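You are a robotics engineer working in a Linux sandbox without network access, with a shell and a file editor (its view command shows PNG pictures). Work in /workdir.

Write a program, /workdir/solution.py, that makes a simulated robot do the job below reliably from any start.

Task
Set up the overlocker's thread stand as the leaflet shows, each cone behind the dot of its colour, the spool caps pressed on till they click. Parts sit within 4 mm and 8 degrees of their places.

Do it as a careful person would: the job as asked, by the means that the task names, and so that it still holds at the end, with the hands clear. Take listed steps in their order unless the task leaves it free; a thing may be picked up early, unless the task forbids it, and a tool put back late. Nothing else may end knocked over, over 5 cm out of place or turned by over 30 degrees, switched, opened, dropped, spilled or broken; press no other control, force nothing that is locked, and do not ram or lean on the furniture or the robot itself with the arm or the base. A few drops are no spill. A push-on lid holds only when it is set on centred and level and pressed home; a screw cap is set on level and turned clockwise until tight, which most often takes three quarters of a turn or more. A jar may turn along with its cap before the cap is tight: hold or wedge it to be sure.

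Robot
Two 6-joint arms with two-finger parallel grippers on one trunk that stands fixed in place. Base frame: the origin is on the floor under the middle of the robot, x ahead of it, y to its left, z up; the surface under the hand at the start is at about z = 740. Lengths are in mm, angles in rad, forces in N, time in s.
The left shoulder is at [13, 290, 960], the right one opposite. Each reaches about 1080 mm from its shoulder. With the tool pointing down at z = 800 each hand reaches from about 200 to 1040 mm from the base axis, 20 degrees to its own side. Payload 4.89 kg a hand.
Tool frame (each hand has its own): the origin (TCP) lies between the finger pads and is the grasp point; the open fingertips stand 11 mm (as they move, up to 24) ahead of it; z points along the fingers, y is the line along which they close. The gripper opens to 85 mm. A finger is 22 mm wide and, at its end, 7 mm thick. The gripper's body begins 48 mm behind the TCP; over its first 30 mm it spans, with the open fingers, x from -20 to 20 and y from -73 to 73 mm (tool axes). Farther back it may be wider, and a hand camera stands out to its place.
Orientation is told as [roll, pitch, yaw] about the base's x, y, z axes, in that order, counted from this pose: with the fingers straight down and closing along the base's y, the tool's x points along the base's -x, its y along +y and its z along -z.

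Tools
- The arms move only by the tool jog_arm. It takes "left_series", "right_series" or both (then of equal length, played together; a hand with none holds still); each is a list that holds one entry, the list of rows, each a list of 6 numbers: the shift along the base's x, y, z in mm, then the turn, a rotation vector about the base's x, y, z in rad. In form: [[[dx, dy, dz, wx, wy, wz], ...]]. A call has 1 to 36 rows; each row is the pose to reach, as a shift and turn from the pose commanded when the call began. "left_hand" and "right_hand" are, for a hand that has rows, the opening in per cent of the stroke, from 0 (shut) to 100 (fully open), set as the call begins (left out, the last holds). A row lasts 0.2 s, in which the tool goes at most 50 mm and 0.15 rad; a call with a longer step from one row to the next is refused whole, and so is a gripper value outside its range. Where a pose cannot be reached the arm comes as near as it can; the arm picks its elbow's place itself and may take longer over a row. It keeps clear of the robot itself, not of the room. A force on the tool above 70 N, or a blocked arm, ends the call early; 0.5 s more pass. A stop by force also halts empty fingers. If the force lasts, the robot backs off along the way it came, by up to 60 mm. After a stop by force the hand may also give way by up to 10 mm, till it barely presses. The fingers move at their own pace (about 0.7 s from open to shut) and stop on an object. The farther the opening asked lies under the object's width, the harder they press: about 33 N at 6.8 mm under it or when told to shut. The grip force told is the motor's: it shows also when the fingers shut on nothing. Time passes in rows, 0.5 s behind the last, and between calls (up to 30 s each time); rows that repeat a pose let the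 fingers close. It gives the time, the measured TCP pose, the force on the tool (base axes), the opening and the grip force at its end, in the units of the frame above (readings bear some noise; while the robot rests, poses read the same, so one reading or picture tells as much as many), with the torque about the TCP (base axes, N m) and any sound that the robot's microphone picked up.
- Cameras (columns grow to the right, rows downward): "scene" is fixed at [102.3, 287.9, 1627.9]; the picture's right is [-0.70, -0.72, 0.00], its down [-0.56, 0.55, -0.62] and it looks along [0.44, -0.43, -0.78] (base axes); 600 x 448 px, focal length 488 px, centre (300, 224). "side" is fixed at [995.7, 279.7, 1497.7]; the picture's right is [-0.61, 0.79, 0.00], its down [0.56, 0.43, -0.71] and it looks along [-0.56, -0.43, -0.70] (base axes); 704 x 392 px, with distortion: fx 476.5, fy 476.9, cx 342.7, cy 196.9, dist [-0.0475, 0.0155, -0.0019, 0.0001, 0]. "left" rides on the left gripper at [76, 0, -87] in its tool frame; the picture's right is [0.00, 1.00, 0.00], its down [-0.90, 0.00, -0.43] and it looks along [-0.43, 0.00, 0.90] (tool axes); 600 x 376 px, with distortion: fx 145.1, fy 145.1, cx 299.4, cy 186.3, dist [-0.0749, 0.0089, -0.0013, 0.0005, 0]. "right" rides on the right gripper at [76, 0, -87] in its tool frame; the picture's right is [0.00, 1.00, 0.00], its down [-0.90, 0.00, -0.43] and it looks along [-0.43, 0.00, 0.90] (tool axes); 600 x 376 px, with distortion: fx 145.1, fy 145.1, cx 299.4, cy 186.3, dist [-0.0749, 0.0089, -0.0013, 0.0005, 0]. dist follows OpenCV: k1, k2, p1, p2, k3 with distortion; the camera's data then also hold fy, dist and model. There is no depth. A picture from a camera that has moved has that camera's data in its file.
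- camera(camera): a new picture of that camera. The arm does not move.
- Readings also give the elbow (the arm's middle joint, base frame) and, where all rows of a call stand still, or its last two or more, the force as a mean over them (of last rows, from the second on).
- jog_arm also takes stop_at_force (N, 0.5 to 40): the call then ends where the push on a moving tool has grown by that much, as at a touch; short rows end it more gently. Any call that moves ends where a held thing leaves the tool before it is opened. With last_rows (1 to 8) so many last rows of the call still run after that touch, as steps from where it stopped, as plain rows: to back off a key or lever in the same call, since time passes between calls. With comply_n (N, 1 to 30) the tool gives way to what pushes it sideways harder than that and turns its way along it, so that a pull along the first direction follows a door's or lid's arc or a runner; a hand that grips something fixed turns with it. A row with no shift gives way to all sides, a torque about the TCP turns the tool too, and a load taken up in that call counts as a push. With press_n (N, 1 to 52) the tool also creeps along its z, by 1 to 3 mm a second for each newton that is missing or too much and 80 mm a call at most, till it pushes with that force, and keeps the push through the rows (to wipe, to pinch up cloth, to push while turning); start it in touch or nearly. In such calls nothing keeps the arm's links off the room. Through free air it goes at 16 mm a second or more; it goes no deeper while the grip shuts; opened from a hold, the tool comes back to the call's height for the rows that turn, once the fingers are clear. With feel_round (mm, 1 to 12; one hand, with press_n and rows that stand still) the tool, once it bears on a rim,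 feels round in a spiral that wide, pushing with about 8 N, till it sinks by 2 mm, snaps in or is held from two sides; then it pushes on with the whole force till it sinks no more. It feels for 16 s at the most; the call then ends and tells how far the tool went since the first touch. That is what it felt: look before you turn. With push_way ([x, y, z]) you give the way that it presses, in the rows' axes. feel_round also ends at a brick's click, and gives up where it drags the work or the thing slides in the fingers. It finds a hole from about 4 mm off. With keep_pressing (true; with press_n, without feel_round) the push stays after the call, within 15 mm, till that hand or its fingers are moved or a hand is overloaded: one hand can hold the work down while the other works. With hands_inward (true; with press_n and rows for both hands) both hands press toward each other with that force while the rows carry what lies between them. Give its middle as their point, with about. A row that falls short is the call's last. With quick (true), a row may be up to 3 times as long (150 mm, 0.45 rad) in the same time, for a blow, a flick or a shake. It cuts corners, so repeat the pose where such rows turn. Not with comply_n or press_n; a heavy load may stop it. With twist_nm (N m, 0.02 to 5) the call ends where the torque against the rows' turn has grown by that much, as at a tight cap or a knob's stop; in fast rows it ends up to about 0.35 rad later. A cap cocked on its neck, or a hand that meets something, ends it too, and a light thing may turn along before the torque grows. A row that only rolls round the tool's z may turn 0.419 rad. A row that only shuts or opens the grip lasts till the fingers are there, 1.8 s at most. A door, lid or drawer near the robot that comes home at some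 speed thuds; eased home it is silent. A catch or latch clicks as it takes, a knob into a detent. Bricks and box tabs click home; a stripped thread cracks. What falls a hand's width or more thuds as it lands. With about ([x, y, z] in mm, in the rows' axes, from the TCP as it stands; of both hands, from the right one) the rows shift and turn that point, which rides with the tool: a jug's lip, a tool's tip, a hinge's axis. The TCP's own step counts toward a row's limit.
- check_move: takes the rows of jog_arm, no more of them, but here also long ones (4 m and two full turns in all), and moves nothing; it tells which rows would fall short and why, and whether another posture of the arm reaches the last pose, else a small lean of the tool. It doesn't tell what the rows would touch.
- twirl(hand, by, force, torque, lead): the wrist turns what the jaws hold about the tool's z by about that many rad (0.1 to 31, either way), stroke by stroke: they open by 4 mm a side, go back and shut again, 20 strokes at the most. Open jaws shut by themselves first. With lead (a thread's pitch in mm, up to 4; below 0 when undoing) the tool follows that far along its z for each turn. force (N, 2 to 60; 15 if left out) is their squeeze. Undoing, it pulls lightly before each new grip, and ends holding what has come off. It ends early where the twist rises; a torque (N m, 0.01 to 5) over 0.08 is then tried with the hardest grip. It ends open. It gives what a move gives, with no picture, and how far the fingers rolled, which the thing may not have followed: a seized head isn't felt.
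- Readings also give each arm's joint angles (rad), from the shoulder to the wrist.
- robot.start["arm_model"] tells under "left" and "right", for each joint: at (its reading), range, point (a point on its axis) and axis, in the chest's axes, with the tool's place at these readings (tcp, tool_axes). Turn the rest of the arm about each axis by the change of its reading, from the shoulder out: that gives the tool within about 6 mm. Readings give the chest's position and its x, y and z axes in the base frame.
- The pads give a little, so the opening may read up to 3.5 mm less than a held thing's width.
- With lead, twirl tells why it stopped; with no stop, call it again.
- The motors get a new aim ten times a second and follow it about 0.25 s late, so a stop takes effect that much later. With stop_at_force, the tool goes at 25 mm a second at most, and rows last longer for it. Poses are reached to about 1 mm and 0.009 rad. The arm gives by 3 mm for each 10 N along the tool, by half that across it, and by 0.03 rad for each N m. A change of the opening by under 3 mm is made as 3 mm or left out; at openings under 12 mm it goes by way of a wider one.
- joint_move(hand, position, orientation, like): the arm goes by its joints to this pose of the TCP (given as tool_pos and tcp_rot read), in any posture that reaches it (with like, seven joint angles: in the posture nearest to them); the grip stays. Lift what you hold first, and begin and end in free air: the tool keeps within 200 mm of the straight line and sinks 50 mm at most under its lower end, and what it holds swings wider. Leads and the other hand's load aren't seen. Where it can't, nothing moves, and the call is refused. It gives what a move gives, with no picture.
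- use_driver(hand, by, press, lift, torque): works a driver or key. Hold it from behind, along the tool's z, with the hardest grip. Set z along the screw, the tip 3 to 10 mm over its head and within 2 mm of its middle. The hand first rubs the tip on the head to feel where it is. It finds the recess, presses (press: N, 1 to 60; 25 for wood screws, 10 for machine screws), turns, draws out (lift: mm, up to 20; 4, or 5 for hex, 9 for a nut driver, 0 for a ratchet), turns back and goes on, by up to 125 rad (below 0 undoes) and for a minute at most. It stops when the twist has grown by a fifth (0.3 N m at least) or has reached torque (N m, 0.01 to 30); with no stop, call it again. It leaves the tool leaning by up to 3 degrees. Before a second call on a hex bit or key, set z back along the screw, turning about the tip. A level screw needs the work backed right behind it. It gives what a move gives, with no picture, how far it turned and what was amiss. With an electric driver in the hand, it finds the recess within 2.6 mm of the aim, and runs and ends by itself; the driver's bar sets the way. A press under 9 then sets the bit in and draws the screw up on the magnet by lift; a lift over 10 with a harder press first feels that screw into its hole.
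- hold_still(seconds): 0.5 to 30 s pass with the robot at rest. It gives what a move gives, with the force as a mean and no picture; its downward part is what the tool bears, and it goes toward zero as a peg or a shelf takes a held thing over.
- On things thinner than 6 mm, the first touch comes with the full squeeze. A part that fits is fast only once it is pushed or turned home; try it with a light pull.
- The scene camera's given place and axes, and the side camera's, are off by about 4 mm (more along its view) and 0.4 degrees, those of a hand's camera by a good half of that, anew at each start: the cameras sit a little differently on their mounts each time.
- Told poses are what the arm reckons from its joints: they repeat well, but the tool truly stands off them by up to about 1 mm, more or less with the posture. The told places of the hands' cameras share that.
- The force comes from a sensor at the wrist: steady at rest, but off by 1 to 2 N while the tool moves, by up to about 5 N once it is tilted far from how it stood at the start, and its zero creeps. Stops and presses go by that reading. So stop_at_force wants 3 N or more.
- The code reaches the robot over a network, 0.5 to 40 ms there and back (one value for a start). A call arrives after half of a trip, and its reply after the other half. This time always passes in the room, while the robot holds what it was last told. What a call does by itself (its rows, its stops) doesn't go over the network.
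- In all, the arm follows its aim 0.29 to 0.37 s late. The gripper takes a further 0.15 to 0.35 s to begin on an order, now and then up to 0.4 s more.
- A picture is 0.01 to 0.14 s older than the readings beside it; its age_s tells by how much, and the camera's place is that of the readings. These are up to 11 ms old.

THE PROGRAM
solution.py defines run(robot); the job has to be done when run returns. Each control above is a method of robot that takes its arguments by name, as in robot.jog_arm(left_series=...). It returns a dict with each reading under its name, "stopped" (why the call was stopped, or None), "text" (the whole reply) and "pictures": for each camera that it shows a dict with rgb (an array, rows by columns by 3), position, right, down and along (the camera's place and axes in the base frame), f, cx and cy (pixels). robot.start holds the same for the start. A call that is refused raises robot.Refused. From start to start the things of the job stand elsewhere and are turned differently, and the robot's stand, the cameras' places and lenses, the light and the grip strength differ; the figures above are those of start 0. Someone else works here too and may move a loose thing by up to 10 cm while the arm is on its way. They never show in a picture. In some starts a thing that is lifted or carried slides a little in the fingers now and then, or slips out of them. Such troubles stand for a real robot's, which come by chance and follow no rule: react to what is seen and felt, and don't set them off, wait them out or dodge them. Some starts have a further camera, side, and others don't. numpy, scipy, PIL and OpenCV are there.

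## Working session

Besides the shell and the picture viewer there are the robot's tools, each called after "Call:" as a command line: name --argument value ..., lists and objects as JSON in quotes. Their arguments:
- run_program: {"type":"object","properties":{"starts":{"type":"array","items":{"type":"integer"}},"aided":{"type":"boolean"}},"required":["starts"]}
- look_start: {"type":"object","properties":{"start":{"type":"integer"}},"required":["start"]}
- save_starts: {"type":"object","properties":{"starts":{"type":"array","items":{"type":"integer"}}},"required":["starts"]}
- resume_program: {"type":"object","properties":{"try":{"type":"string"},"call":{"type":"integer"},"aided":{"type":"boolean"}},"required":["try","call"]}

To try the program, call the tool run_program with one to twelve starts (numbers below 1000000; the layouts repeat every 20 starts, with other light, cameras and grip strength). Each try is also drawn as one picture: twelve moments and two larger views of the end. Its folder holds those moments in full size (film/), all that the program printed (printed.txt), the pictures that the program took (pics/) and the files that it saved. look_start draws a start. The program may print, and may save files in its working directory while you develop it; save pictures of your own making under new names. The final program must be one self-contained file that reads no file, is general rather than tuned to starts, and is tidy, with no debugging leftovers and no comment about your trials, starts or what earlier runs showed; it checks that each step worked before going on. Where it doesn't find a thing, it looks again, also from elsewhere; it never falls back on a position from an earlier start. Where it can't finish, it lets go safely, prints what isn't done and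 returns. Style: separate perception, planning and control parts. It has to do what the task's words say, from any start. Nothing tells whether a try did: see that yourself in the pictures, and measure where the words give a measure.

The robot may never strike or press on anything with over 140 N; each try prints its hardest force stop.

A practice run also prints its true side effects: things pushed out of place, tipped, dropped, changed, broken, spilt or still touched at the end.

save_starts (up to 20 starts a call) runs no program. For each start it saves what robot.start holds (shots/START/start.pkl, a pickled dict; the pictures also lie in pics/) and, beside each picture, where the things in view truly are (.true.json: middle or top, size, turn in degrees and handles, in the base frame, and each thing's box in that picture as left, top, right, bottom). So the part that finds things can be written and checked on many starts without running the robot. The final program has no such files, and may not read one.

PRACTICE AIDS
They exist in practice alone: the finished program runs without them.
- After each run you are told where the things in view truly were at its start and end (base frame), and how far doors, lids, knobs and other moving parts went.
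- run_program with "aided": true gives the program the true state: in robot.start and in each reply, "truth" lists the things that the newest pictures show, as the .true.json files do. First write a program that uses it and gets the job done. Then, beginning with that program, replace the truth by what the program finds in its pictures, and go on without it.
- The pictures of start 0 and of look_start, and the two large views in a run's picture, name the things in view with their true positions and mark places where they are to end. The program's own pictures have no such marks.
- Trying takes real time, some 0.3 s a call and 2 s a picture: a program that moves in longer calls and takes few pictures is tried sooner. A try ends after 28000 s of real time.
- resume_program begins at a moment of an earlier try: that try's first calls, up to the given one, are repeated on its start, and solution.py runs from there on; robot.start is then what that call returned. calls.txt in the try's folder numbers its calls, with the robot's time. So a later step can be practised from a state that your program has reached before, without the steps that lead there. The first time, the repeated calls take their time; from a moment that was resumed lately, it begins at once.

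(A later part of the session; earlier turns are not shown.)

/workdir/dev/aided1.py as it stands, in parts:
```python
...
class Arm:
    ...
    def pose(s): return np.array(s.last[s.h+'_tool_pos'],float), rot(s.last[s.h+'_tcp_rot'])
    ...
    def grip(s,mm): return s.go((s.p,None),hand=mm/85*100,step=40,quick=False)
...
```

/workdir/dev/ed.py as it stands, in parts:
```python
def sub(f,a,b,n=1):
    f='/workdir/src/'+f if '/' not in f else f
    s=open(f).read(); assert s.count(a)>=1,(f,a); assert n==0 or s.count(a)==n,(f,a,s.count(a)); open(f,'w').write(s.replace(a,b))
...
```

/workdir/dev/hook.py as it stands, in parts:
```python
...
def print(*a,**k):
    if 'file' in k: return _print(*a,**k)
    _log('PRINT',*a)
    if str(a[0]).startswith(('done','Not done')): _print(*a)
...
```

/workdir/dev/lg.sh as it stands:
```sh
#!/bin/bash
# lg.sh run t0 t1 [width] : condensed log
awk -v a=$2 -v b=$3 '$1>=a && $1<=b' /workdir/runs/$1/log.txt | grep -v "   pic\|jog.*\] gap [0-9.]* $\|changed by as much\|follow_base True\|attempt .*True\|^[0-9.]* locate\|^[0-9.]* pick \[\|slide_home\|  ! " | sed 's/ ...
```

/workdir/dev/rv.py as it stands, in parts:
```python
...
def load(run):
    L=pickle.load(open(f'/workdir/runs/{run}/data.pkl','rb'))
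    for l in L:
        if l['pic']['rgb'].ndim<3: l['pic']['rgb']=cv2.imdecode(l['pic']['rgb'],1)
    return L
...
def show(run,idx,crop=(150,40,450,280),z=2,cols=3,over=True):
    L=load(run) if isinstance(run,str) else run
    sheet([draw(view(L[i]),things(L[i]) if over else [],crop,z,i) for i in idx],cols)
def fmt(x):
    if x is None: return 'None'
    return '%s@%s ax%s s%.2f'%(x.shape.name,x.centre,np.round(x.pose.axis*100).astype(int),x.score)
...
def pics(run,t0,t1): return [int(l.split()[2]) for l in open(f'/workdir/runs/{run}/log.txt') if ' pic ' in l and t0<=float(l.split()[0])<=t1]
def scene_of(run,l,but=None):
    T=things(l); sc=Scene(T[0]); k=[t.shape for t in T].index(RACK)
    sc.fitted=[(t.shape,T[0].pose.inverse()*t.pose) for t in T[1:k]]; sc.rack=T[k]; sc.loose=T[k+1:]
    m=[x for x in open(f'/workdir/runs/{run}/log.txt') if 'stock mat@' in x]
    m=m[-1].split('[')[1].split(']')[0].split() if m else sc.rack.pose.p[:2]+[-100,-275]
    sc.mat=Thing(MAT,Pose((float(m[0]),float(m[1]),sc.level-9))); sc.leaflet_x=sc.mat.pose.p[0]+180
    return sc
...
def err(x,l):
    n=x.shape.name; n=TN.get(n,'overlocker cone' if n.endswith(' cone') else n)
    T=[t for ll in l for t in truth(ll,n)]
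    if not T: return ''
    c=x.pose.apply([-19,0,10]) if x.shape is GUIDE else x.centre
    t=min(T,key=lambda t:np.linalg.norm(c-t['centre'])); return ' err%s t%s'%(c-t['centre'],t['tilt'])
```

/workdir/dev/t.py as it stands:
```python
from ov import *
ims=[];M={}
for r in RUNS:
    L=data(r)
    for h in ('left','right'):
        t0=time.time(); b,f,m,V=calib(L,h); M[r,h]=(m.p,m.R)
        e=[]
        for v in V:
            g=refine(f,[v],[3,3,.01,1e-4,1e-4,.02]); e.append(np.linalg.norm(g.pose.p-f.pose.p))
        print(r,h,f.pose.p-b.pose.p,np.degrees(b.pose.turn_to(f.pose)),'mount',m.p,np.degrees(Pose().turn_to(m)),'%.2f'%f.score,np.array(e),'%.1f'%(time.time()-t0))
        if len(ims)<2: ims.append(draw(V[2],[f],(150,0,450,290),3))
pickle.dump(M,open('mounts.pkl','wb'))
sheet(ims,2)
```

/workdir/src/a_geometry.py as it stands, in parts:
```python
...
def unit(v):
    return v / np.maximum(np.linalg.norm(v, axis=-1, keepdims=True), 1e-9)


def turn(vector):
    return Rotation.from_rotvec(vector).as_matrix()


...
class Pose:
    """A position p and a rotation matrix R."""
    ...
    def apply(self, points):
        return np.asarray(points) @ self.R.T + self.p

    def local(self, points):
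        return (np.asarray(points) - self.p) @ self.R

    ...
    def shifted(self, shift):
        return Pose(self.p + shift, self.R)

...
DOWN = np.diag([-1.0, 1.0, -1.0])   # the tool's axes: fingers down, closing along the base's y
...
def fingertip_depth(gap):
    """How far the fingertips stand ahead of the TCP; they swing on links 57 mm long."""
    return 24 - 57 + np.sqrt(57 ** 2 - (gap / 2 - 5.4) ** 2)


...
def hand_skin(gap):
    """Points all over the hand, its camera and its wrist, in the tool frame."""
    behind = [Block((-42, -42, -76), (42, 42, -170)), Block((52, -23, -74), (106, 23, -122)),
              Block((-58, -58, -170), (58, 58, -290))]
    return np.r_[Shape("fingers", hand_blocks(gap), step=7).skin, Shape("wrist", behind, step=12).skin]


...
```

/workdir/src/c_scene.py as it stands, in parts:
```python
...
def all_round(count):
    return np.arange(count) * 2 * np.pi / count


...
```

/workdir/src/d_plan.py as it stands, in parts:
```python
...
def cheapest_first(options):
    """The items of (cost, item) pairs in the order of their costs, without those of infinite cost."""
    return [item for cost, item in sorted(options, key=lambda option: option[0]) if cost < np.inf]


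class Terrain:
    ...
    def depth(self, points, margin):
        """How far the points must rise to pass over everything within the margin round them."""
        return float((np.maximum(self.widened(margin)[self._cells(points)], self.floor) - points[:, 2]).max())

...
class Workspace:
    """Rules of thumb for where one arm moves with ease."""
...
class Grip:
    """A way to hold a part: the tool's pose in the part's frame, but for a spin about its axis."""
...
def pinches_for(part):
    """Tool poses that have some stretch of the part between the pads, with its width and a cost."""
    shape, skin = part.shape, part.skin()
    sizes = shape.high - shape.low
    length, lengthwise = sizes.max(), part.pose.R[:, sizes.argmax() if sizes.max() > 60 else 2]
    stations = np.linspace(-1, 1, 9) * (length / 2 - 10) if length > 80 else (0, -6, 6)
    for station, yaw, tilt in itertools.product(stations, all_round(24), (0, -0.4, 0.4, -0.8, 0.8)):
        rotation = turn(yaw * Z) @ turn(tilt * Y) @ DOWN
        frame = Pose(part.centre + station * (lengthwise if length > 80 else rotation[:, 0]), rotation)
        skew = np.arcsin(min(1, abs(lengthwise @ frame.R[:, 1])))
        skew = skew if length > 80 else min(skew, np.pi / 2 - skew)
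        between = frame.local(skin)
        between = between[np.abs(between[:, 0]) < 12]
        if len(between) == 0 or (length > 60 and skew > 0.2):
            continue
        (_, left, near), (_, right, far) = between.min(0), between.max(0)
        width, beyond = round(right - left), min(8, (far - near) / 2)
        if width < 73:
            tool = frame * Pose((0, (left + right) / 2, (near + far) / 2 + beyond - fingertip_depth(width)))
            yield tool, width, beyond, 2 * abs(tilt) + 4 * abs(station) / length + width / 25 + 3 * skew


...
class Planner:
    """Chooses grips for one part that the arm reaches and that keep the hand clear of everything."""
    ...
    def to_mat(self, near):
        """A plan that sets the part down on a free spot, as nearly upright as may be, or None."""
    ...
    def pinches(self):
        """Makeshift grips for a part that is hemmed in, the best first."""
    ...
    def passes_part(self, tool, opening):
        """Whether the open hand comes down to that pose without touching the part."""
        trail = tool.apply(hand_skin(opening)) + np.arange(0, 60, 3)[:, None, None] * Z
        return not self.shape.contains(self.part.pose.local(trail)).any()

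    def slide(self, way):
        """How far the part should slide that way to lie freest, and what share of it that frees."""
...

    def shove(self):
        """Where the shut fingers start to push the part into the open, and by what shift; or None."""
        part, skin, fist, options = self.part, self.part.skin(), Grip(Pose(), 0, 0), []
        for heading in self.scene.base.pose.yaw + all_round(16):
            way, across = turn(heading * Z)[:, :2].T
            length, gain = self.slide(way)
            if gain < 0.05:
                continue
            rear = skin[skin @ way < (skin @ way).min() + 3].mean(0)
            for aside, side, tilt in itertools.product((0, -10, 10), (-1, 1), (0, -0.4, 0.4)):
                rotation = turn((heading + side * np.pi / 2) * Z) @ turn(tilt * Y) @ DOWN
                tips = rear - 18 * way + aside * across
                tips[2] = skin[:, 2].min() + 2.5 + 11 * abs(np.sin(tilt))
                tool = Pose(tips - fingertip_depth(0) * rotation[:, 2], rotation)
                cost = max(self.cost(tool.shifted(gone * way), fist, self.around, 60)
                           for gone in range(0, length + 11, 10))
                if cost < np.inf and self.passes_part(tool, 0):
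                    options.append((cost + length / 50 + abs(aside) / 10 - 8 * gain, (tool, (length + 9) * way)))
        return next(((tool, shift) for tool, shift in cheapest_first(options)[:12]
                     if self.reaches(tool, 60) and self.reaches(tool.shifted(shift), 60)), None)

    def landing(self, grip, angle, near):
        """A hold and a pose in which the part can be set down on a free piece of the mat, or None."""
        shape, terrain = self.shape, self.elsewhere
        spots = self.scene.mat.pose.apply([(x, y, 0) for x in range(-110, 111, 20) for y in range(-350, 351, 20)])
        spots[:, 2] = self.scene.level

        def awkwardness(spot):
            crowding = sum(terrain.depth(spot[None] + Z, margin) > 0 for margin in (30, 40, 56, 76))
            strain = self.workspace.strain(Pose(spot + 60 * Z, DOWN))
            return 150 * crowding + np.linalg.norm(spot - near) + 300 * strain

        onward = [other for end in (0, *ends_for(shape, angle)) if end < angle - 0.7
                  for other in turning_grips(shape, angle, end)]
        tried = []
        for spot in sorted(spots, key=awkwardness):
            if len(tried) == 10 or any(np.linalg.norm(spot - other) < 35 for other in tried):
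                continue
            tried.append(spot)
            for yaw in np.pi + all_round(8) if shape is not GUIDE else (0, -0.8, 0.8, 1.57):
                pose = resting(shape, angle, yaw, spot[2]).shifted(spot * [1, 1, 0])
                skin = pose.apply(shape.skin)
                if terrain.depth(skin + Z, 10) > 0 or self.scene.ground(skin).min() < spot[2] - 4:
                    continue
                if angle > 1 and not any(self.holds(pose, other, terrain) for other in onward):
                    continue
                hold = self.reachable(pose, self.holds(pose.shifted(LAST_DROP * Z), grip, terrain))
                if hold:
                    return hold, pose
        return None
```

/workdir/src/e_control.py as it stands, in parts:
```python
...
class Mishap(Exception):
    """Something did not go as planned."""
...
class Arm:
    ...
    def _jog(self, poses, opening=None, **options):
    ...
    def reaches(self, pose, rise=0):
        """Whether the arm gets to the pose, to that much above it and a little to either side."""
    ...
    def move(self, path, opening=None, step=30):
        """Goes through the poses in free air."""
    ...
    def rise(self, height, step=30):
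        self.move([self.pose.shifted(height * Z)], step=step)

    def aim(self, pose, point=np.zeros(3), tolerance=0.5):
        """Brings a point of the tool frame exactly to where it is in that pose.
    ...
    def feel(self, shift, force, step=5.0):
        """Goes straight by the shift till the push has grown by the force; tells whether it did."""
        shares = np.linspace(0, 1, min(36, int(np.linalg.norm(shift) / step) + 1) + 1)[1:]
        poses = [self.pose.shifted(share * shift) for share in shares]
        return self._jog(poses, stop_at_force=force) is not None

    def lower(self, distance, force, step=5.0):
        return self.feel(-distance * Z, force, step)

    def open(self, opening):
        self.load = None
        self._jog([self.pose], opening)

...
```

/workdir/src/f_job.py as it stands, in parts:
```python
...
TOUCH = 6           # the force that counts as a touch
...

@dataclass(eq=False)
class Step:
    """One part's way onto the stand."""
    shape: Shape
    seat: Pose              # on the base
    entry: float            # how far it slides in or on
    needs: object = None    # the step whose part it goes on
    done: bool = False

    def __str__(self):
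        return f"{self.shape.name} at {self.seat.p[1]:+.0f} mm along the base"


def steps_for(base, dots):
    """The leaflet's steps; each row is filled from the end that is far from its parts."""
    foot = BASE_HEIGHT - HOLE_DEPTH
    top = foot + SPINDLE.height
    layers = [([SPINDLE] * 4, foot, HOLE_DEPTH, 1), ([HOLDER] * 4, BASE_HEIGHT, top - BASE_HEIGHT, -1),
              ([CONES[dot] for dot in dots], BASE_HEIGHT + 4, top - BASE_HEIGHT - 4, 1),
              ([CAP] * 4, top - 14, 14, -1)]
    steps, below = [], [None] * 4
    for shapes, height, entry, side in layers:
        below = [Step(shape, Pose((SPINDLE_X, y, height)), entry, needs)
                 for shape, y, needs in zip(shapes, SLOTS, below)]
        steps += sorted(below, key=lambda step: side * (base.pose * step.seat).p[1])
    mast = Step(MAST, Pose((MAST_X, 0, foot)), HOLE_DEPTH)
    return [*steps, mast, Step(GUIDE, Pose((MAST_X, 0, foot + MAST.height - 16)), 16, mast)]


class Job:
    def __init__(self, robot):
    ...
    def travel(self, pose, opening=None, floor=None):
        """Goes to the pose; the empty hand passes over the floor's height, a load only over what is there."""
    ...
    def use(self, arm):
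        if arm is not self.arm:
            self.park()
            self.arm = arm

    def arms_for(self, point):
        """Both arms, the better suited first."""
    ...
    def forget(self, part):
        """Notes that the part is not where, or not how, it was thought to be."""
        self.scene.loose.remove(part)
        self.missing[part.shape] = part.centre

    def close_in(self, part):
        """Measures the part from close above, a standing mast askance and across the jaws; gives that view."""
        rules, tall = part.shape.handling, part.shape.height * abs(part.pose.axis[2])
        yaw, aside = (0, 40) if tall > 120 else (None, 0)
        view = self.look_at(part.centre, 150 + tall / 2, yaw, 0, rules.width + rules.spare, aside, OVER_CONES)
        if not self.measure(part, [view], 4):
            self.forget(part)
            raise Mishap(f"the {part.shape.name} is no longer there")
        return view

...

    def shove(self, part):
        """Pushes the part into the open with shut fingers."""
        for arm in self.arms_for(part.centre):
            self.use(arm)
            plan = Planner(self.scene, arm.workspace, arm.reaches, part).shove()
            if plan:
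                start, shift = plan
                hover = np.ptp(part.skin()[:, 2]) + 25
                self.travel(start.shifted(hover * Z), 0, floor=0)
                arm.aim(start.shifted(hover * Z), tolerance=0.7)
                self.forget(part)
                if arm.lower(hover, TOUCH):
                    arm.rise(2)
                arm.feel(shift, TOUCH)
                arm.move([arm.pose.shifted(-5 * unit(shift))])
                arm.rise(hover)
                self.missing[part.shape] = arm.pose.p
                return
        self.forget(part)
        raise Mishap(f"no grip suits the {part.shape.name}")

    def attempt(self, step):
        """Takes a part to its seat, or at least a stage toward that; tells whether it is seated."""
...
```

```bash
cd /workdir && cat /tmp/t.py; cat dev/rv.py; cat dev/ed.py; cat dev/hook.py; cat dev/fault.py; ls runs | tail -12
```

```text
exec(open('/workdir/dev/rv.py').read())
for run,t,c in (('025_start400',981.5,(512,-78,785)),('025_start410',923.4,(464,-44,786))):
    L=load(run); i=pics(run,t-1,t+.1)[-1]; sc=scene_of(run,L[i])
    part=min(sc.loose,key=lambda t:np.linalg.norm(t.centre-c)); print(fmt(part),sc.base.pose.local(part.centre))
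    for side in (1,-1):
        P=Planner(sc,Workspace((60,420*side,1040),side),lambda *a:True,part)
        n=collections.Counter(); best=[]
        for tool,width,beyond,cost in pinches_for(part):
            for opening in (width+7,width+4):
                d=P.around.depth(tool.apply(np.r_[hand_skin(width),hand_skin(opening)]),2)
                d0=P.around.depth(tool.apply(np.r_[hand_skin(width),hand_skin(opening)]),0)
                best.append((round(d+1-beyond,1),round(d0,1),width,opening,np.round(tool.axis*100),np.round(tool.R[:,1]*100),P.passes_part(tool,opening)))
        best.sort(key=lambda b:b[0]); print(len(P.pinches()),*best[:4],sep='\n  ')
"""helpers to replay dev-hook data: L=load(run); v=view(L[i]); T=things(L[i])"""
import pickle,glob,os,time,sys
for f in sorted(glob.glob('/workdir/src/[a-f]_*.py')): exec(compile(open(f).read(),f,'exec'))
np.set_printoptions(precision=1,suppress=True,linewidth=220)
SH={s.name:s for s in [BASE,RACK,SPINDLE,HOLDER,CAP,MAST,GUIDE,*CONES.values()]}
def load(run):
    L=pickle.load(open(f'/workdir/runs/{run}/data.pkl','rb'))
    for l in L:
        if l['pic']['rgb'].ndim<3: l['pic']['rgb']=cv2.imdecode(l['pic']['rgb'],1)
    return L
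def view(l,mount=None):
    v=View(l['pic'],Pose(*l['pose']),l['gap'],mount or Pose(*l['mount'])); v.rgb=l['pic']['rgb']; return v
def things(l): return [Thing(SH[n],Pose(p,R)) for n,p,R in l['things']]
def truth(l,name): return [t for t in l['truth'] or [] if t['name']==name]
def draw(v,things,crop=(0,0,600,376),z=1,label=''):
    x0,y0,x1,y1=crop
    im=cv2.resize((255*(v.rgb[y0:y1,x0:x1,::-1]/255)**.7).astype(np.uint8),None,fx=z,fy=z,interpolation=cv2.INTER_CUBIC)
    f=lambda uv: ((uv-[x0,y0]+.5)*z-.5)
    for t in things:
        P,N=v.outline(t,[o for o in things if o is not t])
        for q in f(v.project(P)):
            if np.abs(q).max()<5000: cv2.circle(im,(int(round(q[0])),int(round(q[1]))),1 if z>1.5 else 0,(0,255,0),-1)
    cv2.putText(im,str(label),(3,14),0,0.5,(255,0,255),1)
    return im
def sheet(ims,cols,out='a.png'):
    ims=list(ims)
    while len(ims)%cols: ims.append(ims[0]*0)
    cv2.imwrite('/workdir/pics/'+out,np.vstack([np.hstack(ims[k:k+cols]) for k in range(0,len(ims),cols)]))
def show(run,idx,crop=(150,40,450,280),z=2,cols=3,over=True):
    L=load(run) if isinstance(run,str) else run
    sheet([draw(view(L[i]),things(L[i]) if over else [],crop,z,i) for i in idx],cols)
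def fmt(x):
    if x is None: return 'None'
    return '%s@%s ax%s s%.2f'%(x.shape.name,x.centre,np.round(x.pose.axis*100).astype(int),x.score)
def ortho(v,x0,x1,y0,y1,z,res=1.0):
    xs=np.arange(x0,x1,res); ys=np.arange(y0,y1,res)
    P=np.stack(np.meshgrid(xs,ys,[z],indexing='ij'),-1)[:,:,0]
    im=sample(np.ascontiguousarray(v.rgb[:,:,::-1]),v.project(P)); im=(255*(im/255.)**.7).astype(np.uint8)
    for x in range(int(np.ceil(x0/100))*100,int(x1),100): im[int((x-x0)/res),::5]=(255,0,255); cv2.putText(im,str(x),(0,int((x-x0)/res)),0,.35,(0,0,255))
    for y in range(int(np.ceil(y0/100))*100,int(y1),100): im[::5,int((y-y0)/res)]=(255,0,255); cv2.putText(im,str(y),(int((y-y0)/res),10),0,.35,(0,0,255))
    return im
def pics(run,t0,t1): return [int(l.split()[2]) for l in open(f'/workdir/runs/{run}/log.txt') if ' pic ' in l and t0<=float(l.split()[0])<=t1]
def scene_of(run,l,but=None):
    T=things(l); sc=Scene(T[0]); k=[t.shape for t in T].index(RACK)
    sc.fitted=[(t.shape,T[0].pose.inverse()*t.pose) for t in T[1:k]]; sc.rack=T[k]; sc.loose=T[k+1:]
    m=[x for x in open(f'/workdir/runs/{run}/log.txt') if 'stock mat@' in x]
    m=m[-1].split('[')[1].split(']')[0].split() if m else sc.rack.pose.p[:2]+[-100,-275]
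    sc.mat=Thing(MAT,Pose((float(m[0]),float(m[1]),sc.level-9))); sc.leaflet_x=sc.mat.pose.p[0]+180
    return sc
TN={'base':'thread stand base','mast':'square mast'}
def err(x,l):
    n=x.shape.name; n=TN.get(n,'overlocker cone' if n.endswith(' cone') else n)
    T=[t for ll in l for t in truth(ll,n)]
    if not T: return ''
    c=x.pose.apply([-19,0,10]) if x.shape is GUIDE else x.centre
    t=min(T,key=lambda t:np.linalg.norm(c-t['centre'])); return ' err%s t%s'%(c-t['centre'],t['tilt'])
def sub(f,a,b,n=1):
    f='/workdir/src/'+f if '/' not in f else f
    s=open(f).read(); assert s.count(a)>=1,(f,a); assert n==0 or s.count(a)==n,(f,a,s.count(a)); open(f,'w').write(s.replace(a,b))
def between(f,a,b,new):
    """replace from the start of a up to (not including) b"""
    f='/workdir/src/'+f if '/' not in f else f
    s=open(f).read(); assert s.count(a)==1,(f,a,s.count(a)); i=s.index(a); j=s.index(b,i+1) if b else len(s); open(f,'w').write(s[:i]+new+s[j:])


# ---- dev hook ----
import pickle, time, traceback, collections
_OUT=open('log.txt','w'); _PICS=[]; _S=dict(job=None,truth=[],clock=0,taps=0); _ERR=[]
def _log(*a): print('%.1f'%_S['clock'],*a,file=_OUT,flush=True)
np.set_printoptions(precision=1,suppress=True,linewidth=220)
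def _fmt(x):
    if isinstance(x,Thing): return '%s@%s ax%s s%.2f'%(x.shape.name,x.centre,np.round(x.pose.axis*100).astype(int),x.score)+_vs(x)
    if isinstance(x,Pose): return 'P%s z%s y%s'%(x.p,np.round(x.axis*100).astype(int),np.round(x.R[:,1]*100).astype(int))
    if isinstance(x,Plan): return 'Plan lean %.2f above %s w %.0f give %.1f spot %s'%(x.grip.lean,x.grip.from_above,x.grip.width,x.grip.give,x.spot and _fmt(x.spot))
    if isinstance(x,(list,tuple)): return '['+', '.join(map(_fmt,x))+']'
    if isinstance(x,(View,Planner,Terrain)): return type(x).__name__
    if isinstance(x,(Shape,Arm)): return x.name
    if isinstance(x,float): return '%.2f'%x
    return str(x)
def _vs(x):
    n=x.shape.name; n={'base':'thread stand base','mast':'square mast'}.get(n,'overlocker cone' if n.endswith(' cone') else n)
    c=x.pose.apply([-19,0,10]) if x.shape is GUIDE else x.centre
    T=[t for t in _S['truth'] if t['name']==n]
    if not T: return ''
    t=min(T,key=lambda t:np.linalg.norm(c-t['centre'])); return ' (err %s tilt %s)'%(c-t['centre'],t['tilt'])
def _trace(cls,name,args=True):
    f=getattr(cls,name) if cls else globals()[name]
    def g(*a,**k):
        t0=time.process_time()
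        try: r=f(*a,**k)
        except Mishap as e: _log('  !',name,e); raise
        except Exception: _log('CRASH',traceback.format_exc()); _print('CRASH',traceback.format_exc()[-600:]); raise
        _log(name,_fmt(a[1:] if cls else a[:2]) if args else '','->',_fmt(r),'cpu%.1f'%(time.process_time()-t0)); return r
    if cls: setattr(cls,name,g)
    else: globals()[name]=g
for n in ('measure','locate','check_seated','slide_home','look_for_base','relocate_base','set_down','pick','attempt'): _trace(Job,n)
_trace(Planner,'to_seat',False); _trace(Planner,'to_mat',False); _trace(Job,'make_room'); _trace(Job,'in_the_way'); _trace(Planner,'shove',False); _trace(Scene,'find_strays',False); _trace(Scene,'examine',False); _trace(Planner,'landing',False); _trace(None,'find_pushed',False); _trace(None,'measure_load'); _trace(None,'calibrate'); _trace(None,'read_dots',False)
def _after(cls,name,fn):
    f=getattr(cls,name)
    def g(s,*a,**k):
        r=f(s,*a,**k); fn(s,r,*a); return r
    setattr(cls,name,g)
_after(Scene,'take_stock',lambda s,r,v:[_log('  stock',_fmt(t)) for t in s.things()[1:]+[s.mat]])
_after(Scene,'follow_base',lambda s,r,*a:_log('follow_base',r,_fmt(s.base)))
def _sh(s,r,step,level):
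    if not r: _S['taps']+=1; _ERR.append(step.shape.name)
    if s.arm.load: _log('  short %.1f'%(s.arm.held().pose.p[2]-level),_fmt(s.arm.held()))
_after(Job,'slide_home',_sh)
class _Robot:
    def __init__(s,r): s.r=r; s.start=r.start; s.Refused=r.Refused; s.n=0
    def __getattr__(s,name):
        def call(**k):
            if name=='jog_arm': k=_fault(s,k)
            r=getattr(s.r,name)(**k); s.n+=1
            _S['clock']=r.get('clock',_S['clock']); _S['truth']=r.get('truth',[]) or _S['truth']
            h='left' if 'left_series' in k else 'right'
            extra=[l for l in r['text'].split('\n') if not l.startswith(('clock','left_','right_','chest')) and 'joints allow' not in l]
            if name=='jog_arm': _log('   jog',h[0],len(k[h+'_series'][0]),r[h+'_tool_pos'],r[h+'_tcp_rot'],'F',r[h+'_wrist_force'],'gap',r[h+'_finger_gap'],extra or '')
            elif name=='check_move' and 'every' not in r['text']: _log('   check',r['text'][:230])
            elif name=='camera':
                a=getattr(_S['job'],k['camera']); p=dict(r['pictures'][k['camera']]); p['rgb']=cv2.imencode('.png',np.asarray(p['rgb']))[1]
                _PICS.append(dict(pic=p,h=a.name,pose=(a.pose.p,a.pose.R),gap=a.gap,mount=(a.mount.p,a.mount.R),truth=r.get('truth'),clock=_S['clock'],tag=str(len(_PICS)),
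                    things=[(t.shape.name,t.pose.p,t.pose.R) for t in (_S['job'].scene.things() if _S['job'].scene else [])+([a.held()] if a.load else [])]))
                _log('   pic',len(_PICS)-1)
            return r
        return call
def _fault(s,k): return k
_print=print
def print(*a,**k):
    if 'file' in k: return _print(*a,**k)
    _log('PRINT',*a)
    if str(a[0]).startswith(('done','Not done')): _print(*a)
def run(robot):
    t0=time.process_time(); r=_Robot(robot); _S['job']=job=Job(r)
    try: job.run()
    except Exception: traceback.print_exc(); _log(traceback.format_exc())
    finally:
        pickle.dump(_PICS,open('data.pkl','wb'))
        print('done %d/18 clock %.0f cpu %.0f calls %d pics %d taps %s'%(sum(s.done for s in job.steps),_S['clock'],time.process_time()-t0,r.n,len(_PICS),dict(collections.Counter(_ERR))))


# ---- fault injection: open the gripper during some carries ----
import random
_F=dict(rng=None,seen=set())
FAULT=dict(spindle=0.3,holder=0.3,cone=0.3,cap=0.3,mast=0.5,guide=0.5)
def _fault(s,k):
    job=_S['job']; arm=job.arm
    if _F['rng'] is None: _F['rng']=random.Random(str(s.start['left_tool_pos'])+str(np.asarray(s.start['pictures']['left']['rgb']).sum()))
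    rng=_F['rng']
    if not (arm and arm.load) or 'stop_at_force' in k: return k
    rows=k[arm.name+'_series'][0]; key=len(job.scene.fitted),arm.load.shape.name
    if len(rows)<12 or key in _F['seen']: return k
    _F['seen'].add(key)
    if rng.random()>FAULT[arm.load.shape.name.split()[-1]]: return k
    n=rng.randrange(1,len(rows)); rep=s.r.jog_arm(**{arm.name+'_series':[rows[:n]]})
    if rep['stopped']: return {arm.name+'_series':[[[0]*6]]}
    d=np.array(rows[n])-rows[n-1]; d[3:]=0
    s.r.jog_arm(**{arm.name+'_series':[[list(map(float,d*i*0.6)) for i in (1,2,3)]],arm.name+'_hand':(arm.width+14)/0.85})
    print('FAULT',arm.load.shape.name,'row',n,'of',len(rows),rep[arm.name+'_tool_pos'])
    arm.width=200
    return {arm.name+'_series':[[[0]*6]]}
024_start334
024_start335
024_start336
024_start337
025_start316
025_start400
025_start401
025_start402
025_start406
025_start409
025_start410
025_start419
```

```bash
cd /workdir && cat > /tmp/t.py <<'E'
exec(open('/workdir/dev/rv.py').read())
def pinches_for(part):
    shape, skin = part.shape, part.skin()
    sizes = shape.high - shape.low
    length, lengthwise = sizes.max(), part.pose.R[:, sizes.argmax() if sizes.max() > 60 else 2]
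    stations = np.linspace(-1, 1, 9) * (length / 2 - 10) if length > 80 else (0, -5, 5, -9, 9)
    for station, yaw, tilt in itertools.product(stations, all_round(24), (0, -0.4, 0.4, -0.75, 0.75,-1.05,1.05)):
        rotation = turn(yaw * Z) @ turn(tilt * Y) @ DOWN
        frame = Pose(part.centre + station * (lengthwise if length > 80 else rotation[:, 0]), rotation)
        skew = np.arcsin(min(1, abs(lengthwise @ frame.R[:, 1])))
        skew = skew if length > 80 else min(skew, np.pi / 2 - skew)
        between = frame.local(skin)
        between = between[np.abs(between[:, 0]) < 12]
        if len(between) == 0 or (length > 60 and skew > 0.2):
            continue
        (_, left, near), (_, right, far) = between.min(0), between.max(0)
        width, beyond = round(right - left), min(8, (far - near) / 2)
        if width < 73:
            tool = frame * Pose((0, (left + right) / 2, (near + far) / 2 + beyond - fingertip_depth(width)))
            yield tool, width, beyond, (station,tilt)
for run,t,c in (('025_start400',981.5,(512,-78,785)),('025_start410',923.4,(464,-44,786))):
    L=load(run); i=pics(run,t-1,t+.1)[-1]; sc=scene_of(run,L[i])
    part=min(sc.loose,key=lambda t:np.linalg.norm(t.centre-c)); print(fmt(part),sc.base.pose.local(part.centre),err(part,L[i-3:i+1]))
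    P=Planner(sc,Workspace((60,420,1040),1),lambda *a:True,part)
    best=[]
    for tool,width,beyond,cost in pinches_for(part):
        for opening in (width+7,width+4):
          for back in (0,4,7):
            t2=tool.shifted(-back*tool.axis)
            d=P.around.depth(t2.apply(np.r_[hand_skin(width),hand_skin(opening)]),2)
            d0=P.around.depth(t2.apply(np.r_[hand_skin(width),hand_skin(opening)]),0)
            best.append((round(d+1-beyond+back,1),round(d0,1),back,width,opening,cost,np.round(tool.axis*100),np.round(tool.R[:,1]*100),P.passes_part(t2,opening)))
    best.sort(key=lambda b:b[0]); print(*best[:6],sep='\n  ')
    show(L,[i-2,i-1,i],crop=(200,80,400,260),z=2)
    os.rename('/workdir/pics/a.png','/workdir/pics/%s.png'%run)
cv2.imwrite('/workdir/pics/a.png',np.vstack([cv2.imread('/workdir/pics/025_start%d.png'%k) for k in (400,410)]))
E
python /tmp/t.py
```

```text
spool cap@[512.8 -78.  784.4] ax[   0    0 -100] s0.00 [-31.9  61.9  34.6]  err[-24.2  94.  -63.6] t0
(6.2, 6.2, 7, 32, 39, (-9, 1.05), array([ 87.,  -0., -50.]), array([  -0., -100.,    0.]), True)
  (6.2, 6.2, 7, 32, 36, (-9, 1.05), array([ 87.,  -0., -50.]), array([  -0., -100.,    0.]), True)
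  (16.7, 16.7, 7, 32, 39, (9, -1.05), array([ 87.,   0., -50.]), array([  0., 100.,   0.]), True)
  (16.7, 16.7, 7, 32, 36, (9, -1.05), array([ 87.,   0., -50.]), array([  0., 100.,   0.]), True)
  (27.3, 2.7, 7, 32, 36, (-5, 1.05), array([ 87.,  -0., -50.]), array([  -0., -100.,    0.]), True)
  (27.3, 13.2, 7, 32, 36, (5, -1.05), array([ 87.,   0., -50.]), array([  0., 100.,   0.]), True)
spool cap@[464.2 -44.4 786.2] ax[ 55 -70 -44] s0.00 [ 19.4 -54.6  36.8]  err[ 14.2 145.6  26.2] t0
(-5.8, -4.9, 4, 29, 36, (-9, 0.4), array([-39.,   0., -92.]), array([  0., 100.,   0.]), True)
  (-5.8, -4.9, 4, 29, 33, (-9, 0.4), array([-39.,   0., -92.]), array([  0., 100.,   0.]), True)
  (-5.8, -4.9, 4, 29, 36, (9, -0.4), array([-39.,   0., -92.]), array([  -0., -100.,    0.]), True)
  (-5.8, -4.9, 4, 29, 33, (9, -0.4), array([-39.,   0., -92.]), array([  -0., -100.,    0.]), True)
  (-5.6, -5.6, 7, 29, 36, (-9, 0.4), array([-39.,   0., -92.]), array([  0., 100.,   0.]), True)
  (-5.6, -5.6, 7, 29, 33, (-9, 0.4), array([-39.,   0., -92.]), array([  0., 100.,   0.]), True)
```

View /workdir/pics/a.png

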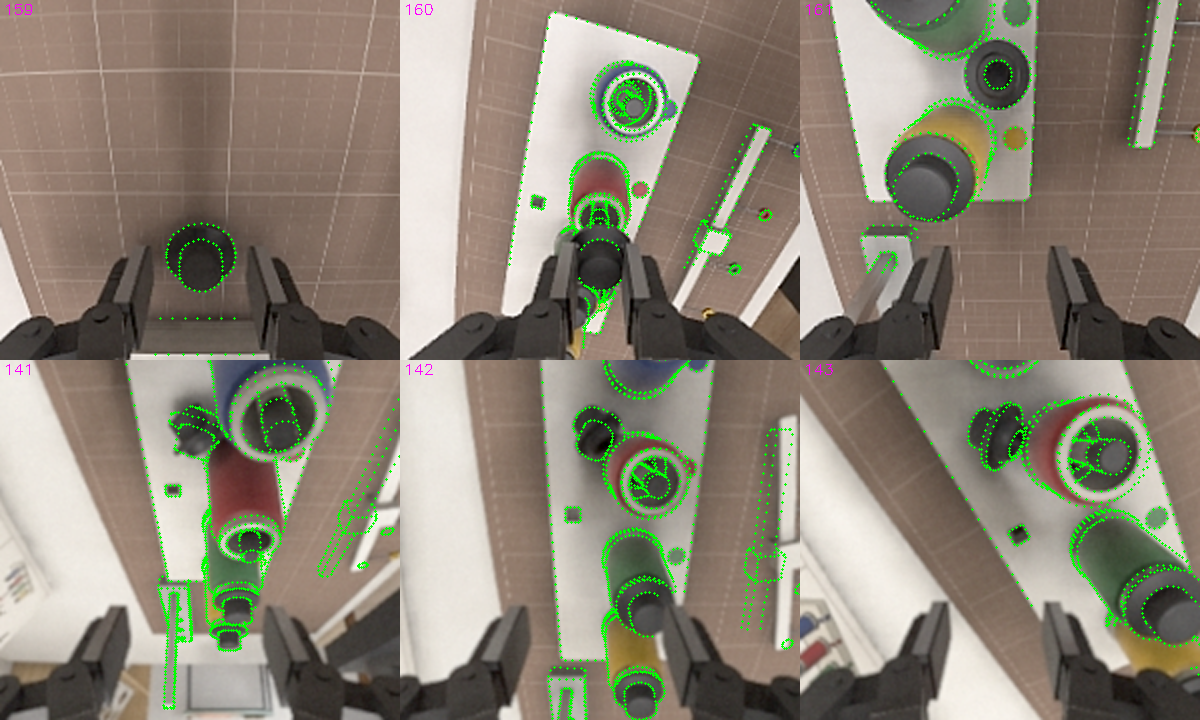

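```bash
cd /workdir && grep -n " 98[0-9]\.\| 97[0-9]\." runs/025_start400/calls.txt | cut -c1-150 | head -12; dev/lg.sh 025_start400 960 1000 200 | tail -20; grep -n "spool cap" runs/025_start400/*.txt | grep -v "log.txt" | cut -c1-300 | tail; ls runs/025_start400
```

```text
613:613 971.3 s jog_arm
614:614 975.1 s jog_arm
615:615 976.4 s jog_arm
616:616 977.6 s jog_arm
617:617 977.6 s check_move
618:618 981.5 s jog_arm
619:619 981.5 s camera
620:620 989.6 s jog_arm
621:621 989.6 s check_move
961.0 measure [spool cap@[556.6 -322.6 760.6] ax[0 0 100] s0.72 (err [-0.4 -0.6 0.6] tilt 0)] -> True
967.8 measure_load [View, spool cap@[535.8 -171.8 882.9] ax[0 0 100] s0.00 (err [-0.2 -0.8 0.9] tilt 0)] -> spool cap@[535.8 -171.7 883.2] ax[0 0 100] s0.56 (err [-0.2 -0.7 1.2] tilt 0)
975.1 short -1.8 spool cap@[538. -172.3 846.8] ax[0 0 100] s0.00 (err [-0. -0.3 -1.2] tilt 1)
981.5 measure [spool cap@[513.2 -77.4 784.7] ax[0 0 -100] s0.94 (err [-23.8 94.6 -63.3] tilt 0)] -> True
981.5 to_seat -> None
981.5 to_mat -> None
995.7 measure [spool cap@[512.6 -78.3 784.7] ax[0 0 -100] s0.84 (err [-24.4 93.7 -63.3] tilt 0)] -> True
995.7 to_seat -> None
995.7 to_mat -> None
995.7 to_mat -> None
995.7 to_mat -> None
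995.7 in_the_way [spool cap@[512.6 -78.3 784.7] ax[0 0 -100] s0.84 (err [-24.4 93.7 -63.3] tilt 0)] -> []
995.7 shove -> None
runs/025_start400/printed.txt:1:Not done: spool cap at -96 mm along the base
runs/025_start400/printed.txt:3:done 16/18 clock 3040 cpu 573 calls 1584 pics 444 taps {'spool cap': 1}
calls.txt
data.pkl
film
film.png
log.txt
pics
printed.txt
solution.py
```

```bash
cd /workdir && cat > /tmp/e.py <<'E'
exec(open('/workdir/dev/ed.py').read())
sub('d_plan.py','''if length > 80 else (0, -6, 6)
    for station, yaw, tilt in itertools.product(stations, all_round(24), (0, -0.4, 0.4, -0.8, 0.8)):''',
'''if length > 80 else (0, -5, 5, -9, 9)
    for station, yaw, tilt in itertools.product(stations, all_round(24), (0, -0.4, 0.4, -0.8, 0.8)):''')
between('d_plan.py','    def shove(self):','    def landing(','''    def shove(self):
        """How shut fingers can bring the part into the open, or None."""
        fist, options = Grip(Pose(), 0, 0), []
        for heading in self.scene.base.pose.yaw + all_round(16):
            way = turn(heading * Z) @ X
            length, gain = self.slide(way)
            for awkwardness, shove in shoves_for(self.part, way, length) if gain > 0.05 else ():
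                cost = max(self.cost(shove.start.shifted(gone * way), fist, self.around, 60)
                           for gone in range(0, length + 11, 10))
                if cost < np.inf and self.passes_part(shove.start, 0):
                    options.append((cost + awkwardness + length / 50 - 8 * gain, shove))
        return next((shove for shove in cheapest_first(options)[:12] if self.reaches(shove.start, 60)
                     and self.reaches(shove.start.shifted(shove.shift), 60)), None)

''')
sub('d_plan.py','''@dataclass
class Plan:''','''@dataclass
class Shove:
    """A level stroke of the shut fingers that pushes a part from behind or draws it by its top."""
    start: Pose
    shift: np.ndarray
    draws: bool


def shoves_for(part, way, length):
    """The strokes that would slide the part so far that way, each with a cost."""
    skin, heading, across = part.skin(), np.arctan2(way[1], way[0]), np.cross(Z, way)
    corners = np.array([(x, y, fingertip_depth(0)) for x in (-11, 11) for y in (-7.5, 7.5)])

    def touching(point, rotation):
        """The tool's pose that has the fingertips' lowest edge at the point."""
        ends = corners @ rotation.T
        return Pose(point - ends[ends[:, 2] < ends[:, 2].min() + 0.1].mean(0), rotation)

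    rear = skin[skin @ way < (skin @ way).min() + 3].mean(0)
    rear[2] = skin[:, 2].min() + 2.5
    for aside, side, tilt in itertools.product((0, -10, 10), (-1, 1), (0, -0.4, 0.4)):
        rotation = turn((heading + side * np.pi / 2) * Z) @ turn(tilt * Y) @ DOWN
        yield abs(aside) / 10, Shove(touching(rear - 18 * way + aside * across, rotation), (length + 9) * way, False)
    top = skin[skin[:, 2] > skin[:, 2].max() - 1].mean(0) + Z
    for yaw, lean in itertools.product(heading + all_round(4), (0, 0.2, 0.4)):
        yield 8, Shove(touching(top, turn(lean * across) @ turn(yaw * Z) @ DOWN), length * way, True)


@dataclass
class Plan:''')
sub('e_control.py','''    def open(self, opening):''','''    def wipe(self, shift, force):
        """Goes by the shift while it keeps pressing down with the force."""
        shares = np.linspace(0, 1, min(32, int(np.linalg.norm(shift) / 3)))
        poses = [self.pose.shifted(share * shift) for share in (0, 0, 0, *shares)]
        self._jog(poses, press_n=force, push_way=[0, 0, -1])

    def open(self, opening):''')
between('f_job.py','    def shove(self, part):','        self.forget(part)\n        raise Mishap(f"no grip','''    def shove(self, part):
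        """Slides the part into the open with shut fingers."""
        for arm in self.arms_for(part.centre):
            self.use(arm)
            shove = Planner(self.scene, arm.workspace, arm.reaches, part).shove()
            if shove:
                hover = np.ptp(part.skin()[:, 2]) + 25
                self.travel(shove.start.shifted(hover * Z), 0, floor=0)
                arm.aim(shove.start.shifted(hover * Z), tolerance=0.7)
                self.forget(part)
                touched = arm.lower(hover, TOUCH / 2, step=3)
                if shove.draws:
                    arm.wipe(shove.shift, TOUCH / 2)
                else:
                    if touched:
                        arm.rise(2)
                    arm.feel(shove.shift, TOUCH)
                    arm.move([arm.pose.shifted(-5 * unit(shove.shift))])
                arm.rise(hover)
                self.missing[part.shape] = arm.pose.p
                return
''')
E
python /tmp/e.py; cat > /tmp/t.py <<'E'
exec(open('/workdir/dev/rv.py').read())
for run,t,c in (('025_start400',981.5,(512,-78,785)),('025_start410',923.4,(464,-44,786))):
    L=load(run); i=pics(run,t-1,t+.1)[-1]; sc=scene_of(run,L[i])
    part=min(sc.loose,key=lambda t:np.linalg.norm(t.centre-c)); print(fmt(part),sc.base.pose.local(part.centre))
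    for side in (1,-1):
        P=Planner(sc,Workspace((60,420*side,1040),side),lambda *a:True,part)
        t0=time.time(); p=P.to_mat(part.centre); t1=time.time(); s=P.shove()
        print(side,p and (p.grip.width,p.grip.opening),t1-t0,s and (s.start.p,s.start.R.tolist(),s.shift,s.draws),time.time()-t1)
E
python /tmp/t.py
```

```text
spool cap@[512.8 -78.  784.4] ax[   0    0 -100] s0.00 [-31.9  61.9  34.6]
1 None 0.6276950836181641 None 0.776698112487793
-1 None 0.5820627212524414 None 0.7787394523620605
spool cap@[464.2 -44.4 786.2] ax[ 55 -70 -44] s0.00 [ 19.4 -54.6  36.8]
1 None 0.6254887580871582 (array([463.8, -48.1, 827.8]), [[-0.3843205030325325, 0.9047972050753049, -0.18341147356896265], [0.923199735132556, 0.3766596802013186, -0.07635269714829453], [-1.2811173275293387e-17, -0.19866933079506124, -0.9800665778412417]], array([27.7, 11.5,  0. ]), True) 0.7745022773742676
-1 None 0.5734806060791016 (array([463.8, -48.1, 827.8]), [[0.3843205030325325, -0.9047972050753049, -0.18341147356896265], [-0.923199735132556, -0.3766596802013186, -0.07635269714829453], [1.2811173275293387e-17, 0.19866933079506124, -0.9800665778412417]], array([27.7, 11.5,  0. ]), True) 0.7921621799468994
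```

```bash
cd /workdir && cat > /tmp/t.py <<'E'
exec(open('/workdir/dev/rv.py').read())
for run,t,c in (('025_start400',981.5,(512,-78,785)),('025_start410',923.4,(464,-44,786))):
    L=load(run); i=pics(run,t-1,t+.1)[-1]; sc=scene_of(run,L[i])
    part=min(sc.loose,key=lambda t:np.linalg.norm(t.centre-c)); print(fmt(part),sc.base.pose.local(part.centre),sc.base.pose.yaw)
    P=Planner(sc,Workspace((60,-420,1040),-1),lambda *a:True,part)
    print('pinches',len(P.pinches()))
    r=[]
    for tool,width,beyond,cost in pinches_for(part):
        o=width+7
        lift = max(0, 1 + P.around.depth(tool.apply(np.r_[hand_skin(width), hand_skin(o)]), 2))
        r.append((round(lift,1),beyond,width,round(cost,2),np.round(tool.axis*100)))
    print(sorted(r,key=lambda x:x[0])[:3])
    for heading in sc.base.pose.yaw + all_round(16):
        way = turn(heading * Z) @ X
        length, gain = P.slide(way)
        if gain>0.0:
            print(round(heading-sc.base.pose.yaw,2),length,round(gain,2),[ (round(P.around.depth(s.start.apply(hand_skin(0)),2)),P.passes_part(s.start,0)) for a,s in shoves_for(part,way,length) if s.draws])
E
python /tmp/t.py
```

```text
spool cap@[512.8 -78.  784.4] ax[   0    0 -100] s0.00 [-31.9  61.9  34.6] -0.00017157297501138377
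pinches 0
[(53.1, 8, 32, np.float64(2.41), array([   0.,    0., -100.])), (53.1, 8, 32, np.float64(2.41), array([   0.,    0., -100.])), (53.7, 8, 32, np.float64(3.21), array([-39.,   0., -92.]))]
1.96 60 0.83 [(23, True), (47, True), (42, True), (23, True), (40, True), (24, True), (23, True), (47, True), (42, True), (23, True), (40, True), (24, True)]
2.36 40 0.88 [(23, True), (47, True), (42, True), (23, True), (30, True), (9, True), (23, True), (47, True), (42, True), (23, True), (30, True), (9, True)]
2.75 30 0.93 [(23, True), (47, True), (42, True), (23, True), (40, True), (26, True), (23, True), (47, True), (42, True), (23, True), (40, True), (26, True)]
3.14 30 0.93 [(32, True), (40, True), (36, True), (30, True), (34, True), (36, True), (32, True), (40, True), (36, True), (30, True), (34, True), (36, True)]
3.53 30 0.9 [(23, True), (47, True), (24, True), (23, True), (28, True), (12, True), (23, True), (47, True), (24, True), (23, True), (28, True), (12, True)]
3.93 40 0.88 [(23, True), (34, True), (30, True), (23, True), (16, True), (13, True), (23, True), (34, True), (30, True), (23, True), (16, True), (13, True)]
4.32 60 0.87 [(23, True), (34, True), (30, True), (23, True), (26, True), (21, True), (23, True), (34, True), (30, True), (23, True), (26, True), (21, True)]
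spool cap@[464.2 -44.4 786.2] ax[ 55 -70 -44] s0.00 [ 19.4 -54.6  36.8] 0.0017726042054212344
pinches 0
[(26.7, 8, 29, np.float64(4.63), array([   0.,    0., -100.])), (26.7, 8, 29, np.float64(4.63), array([   0.,    0., -100.])), (42.2, 8, 29, np.float64(5.43), array([ 39.,   0., -92.]))]
0.0 30 0.95 [(23, True), (29, True), (24, True), (23, True), (29, True), (24, True), (23, True), (29, True), (24, True), (23, True), (29, True), (24, True)]
0.39 30 0.95 [(23, True), (20, True), (15, True), (2, True), (-1, True), (-5, True), (23, True), (20, True), (15, True), (2, True), (-1, True), (-5, True)]
0.79 30 0.7 [(8, True), (7, True), (6, True), (0, True), (-6, True), (-8, True), (8, True), (7, True), (6, True), (0, True), (-6, True), (-8, True)]
1.18 50 0.83 [(13, True), (10, True), (10, True), (2, True), (4, True), (4, True), (13, True), (10, True), (10, True), (2, True), (4, True), (4, True)]
5.11 60 0.89 [(2, True), (36, True), (24, True), (23, True), (28, True), (24, True), (2, True), (36, True), (24, True), (23, True), (28, True), (24, True)]
5.5 30 0.86 [(0, True), (35, True), (23, True), (8, True), (20, True), (-14, True), (0, True), (35, True), (23, True), (8, True), (20, True), (-14, True)]
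5.89 30 0.95 [(2, True), (36, True), (24, True), (13, True), (20, True), (17, True), (2, True), (36, True), (24, True), (13, True), (20, True), (17, True)]
```

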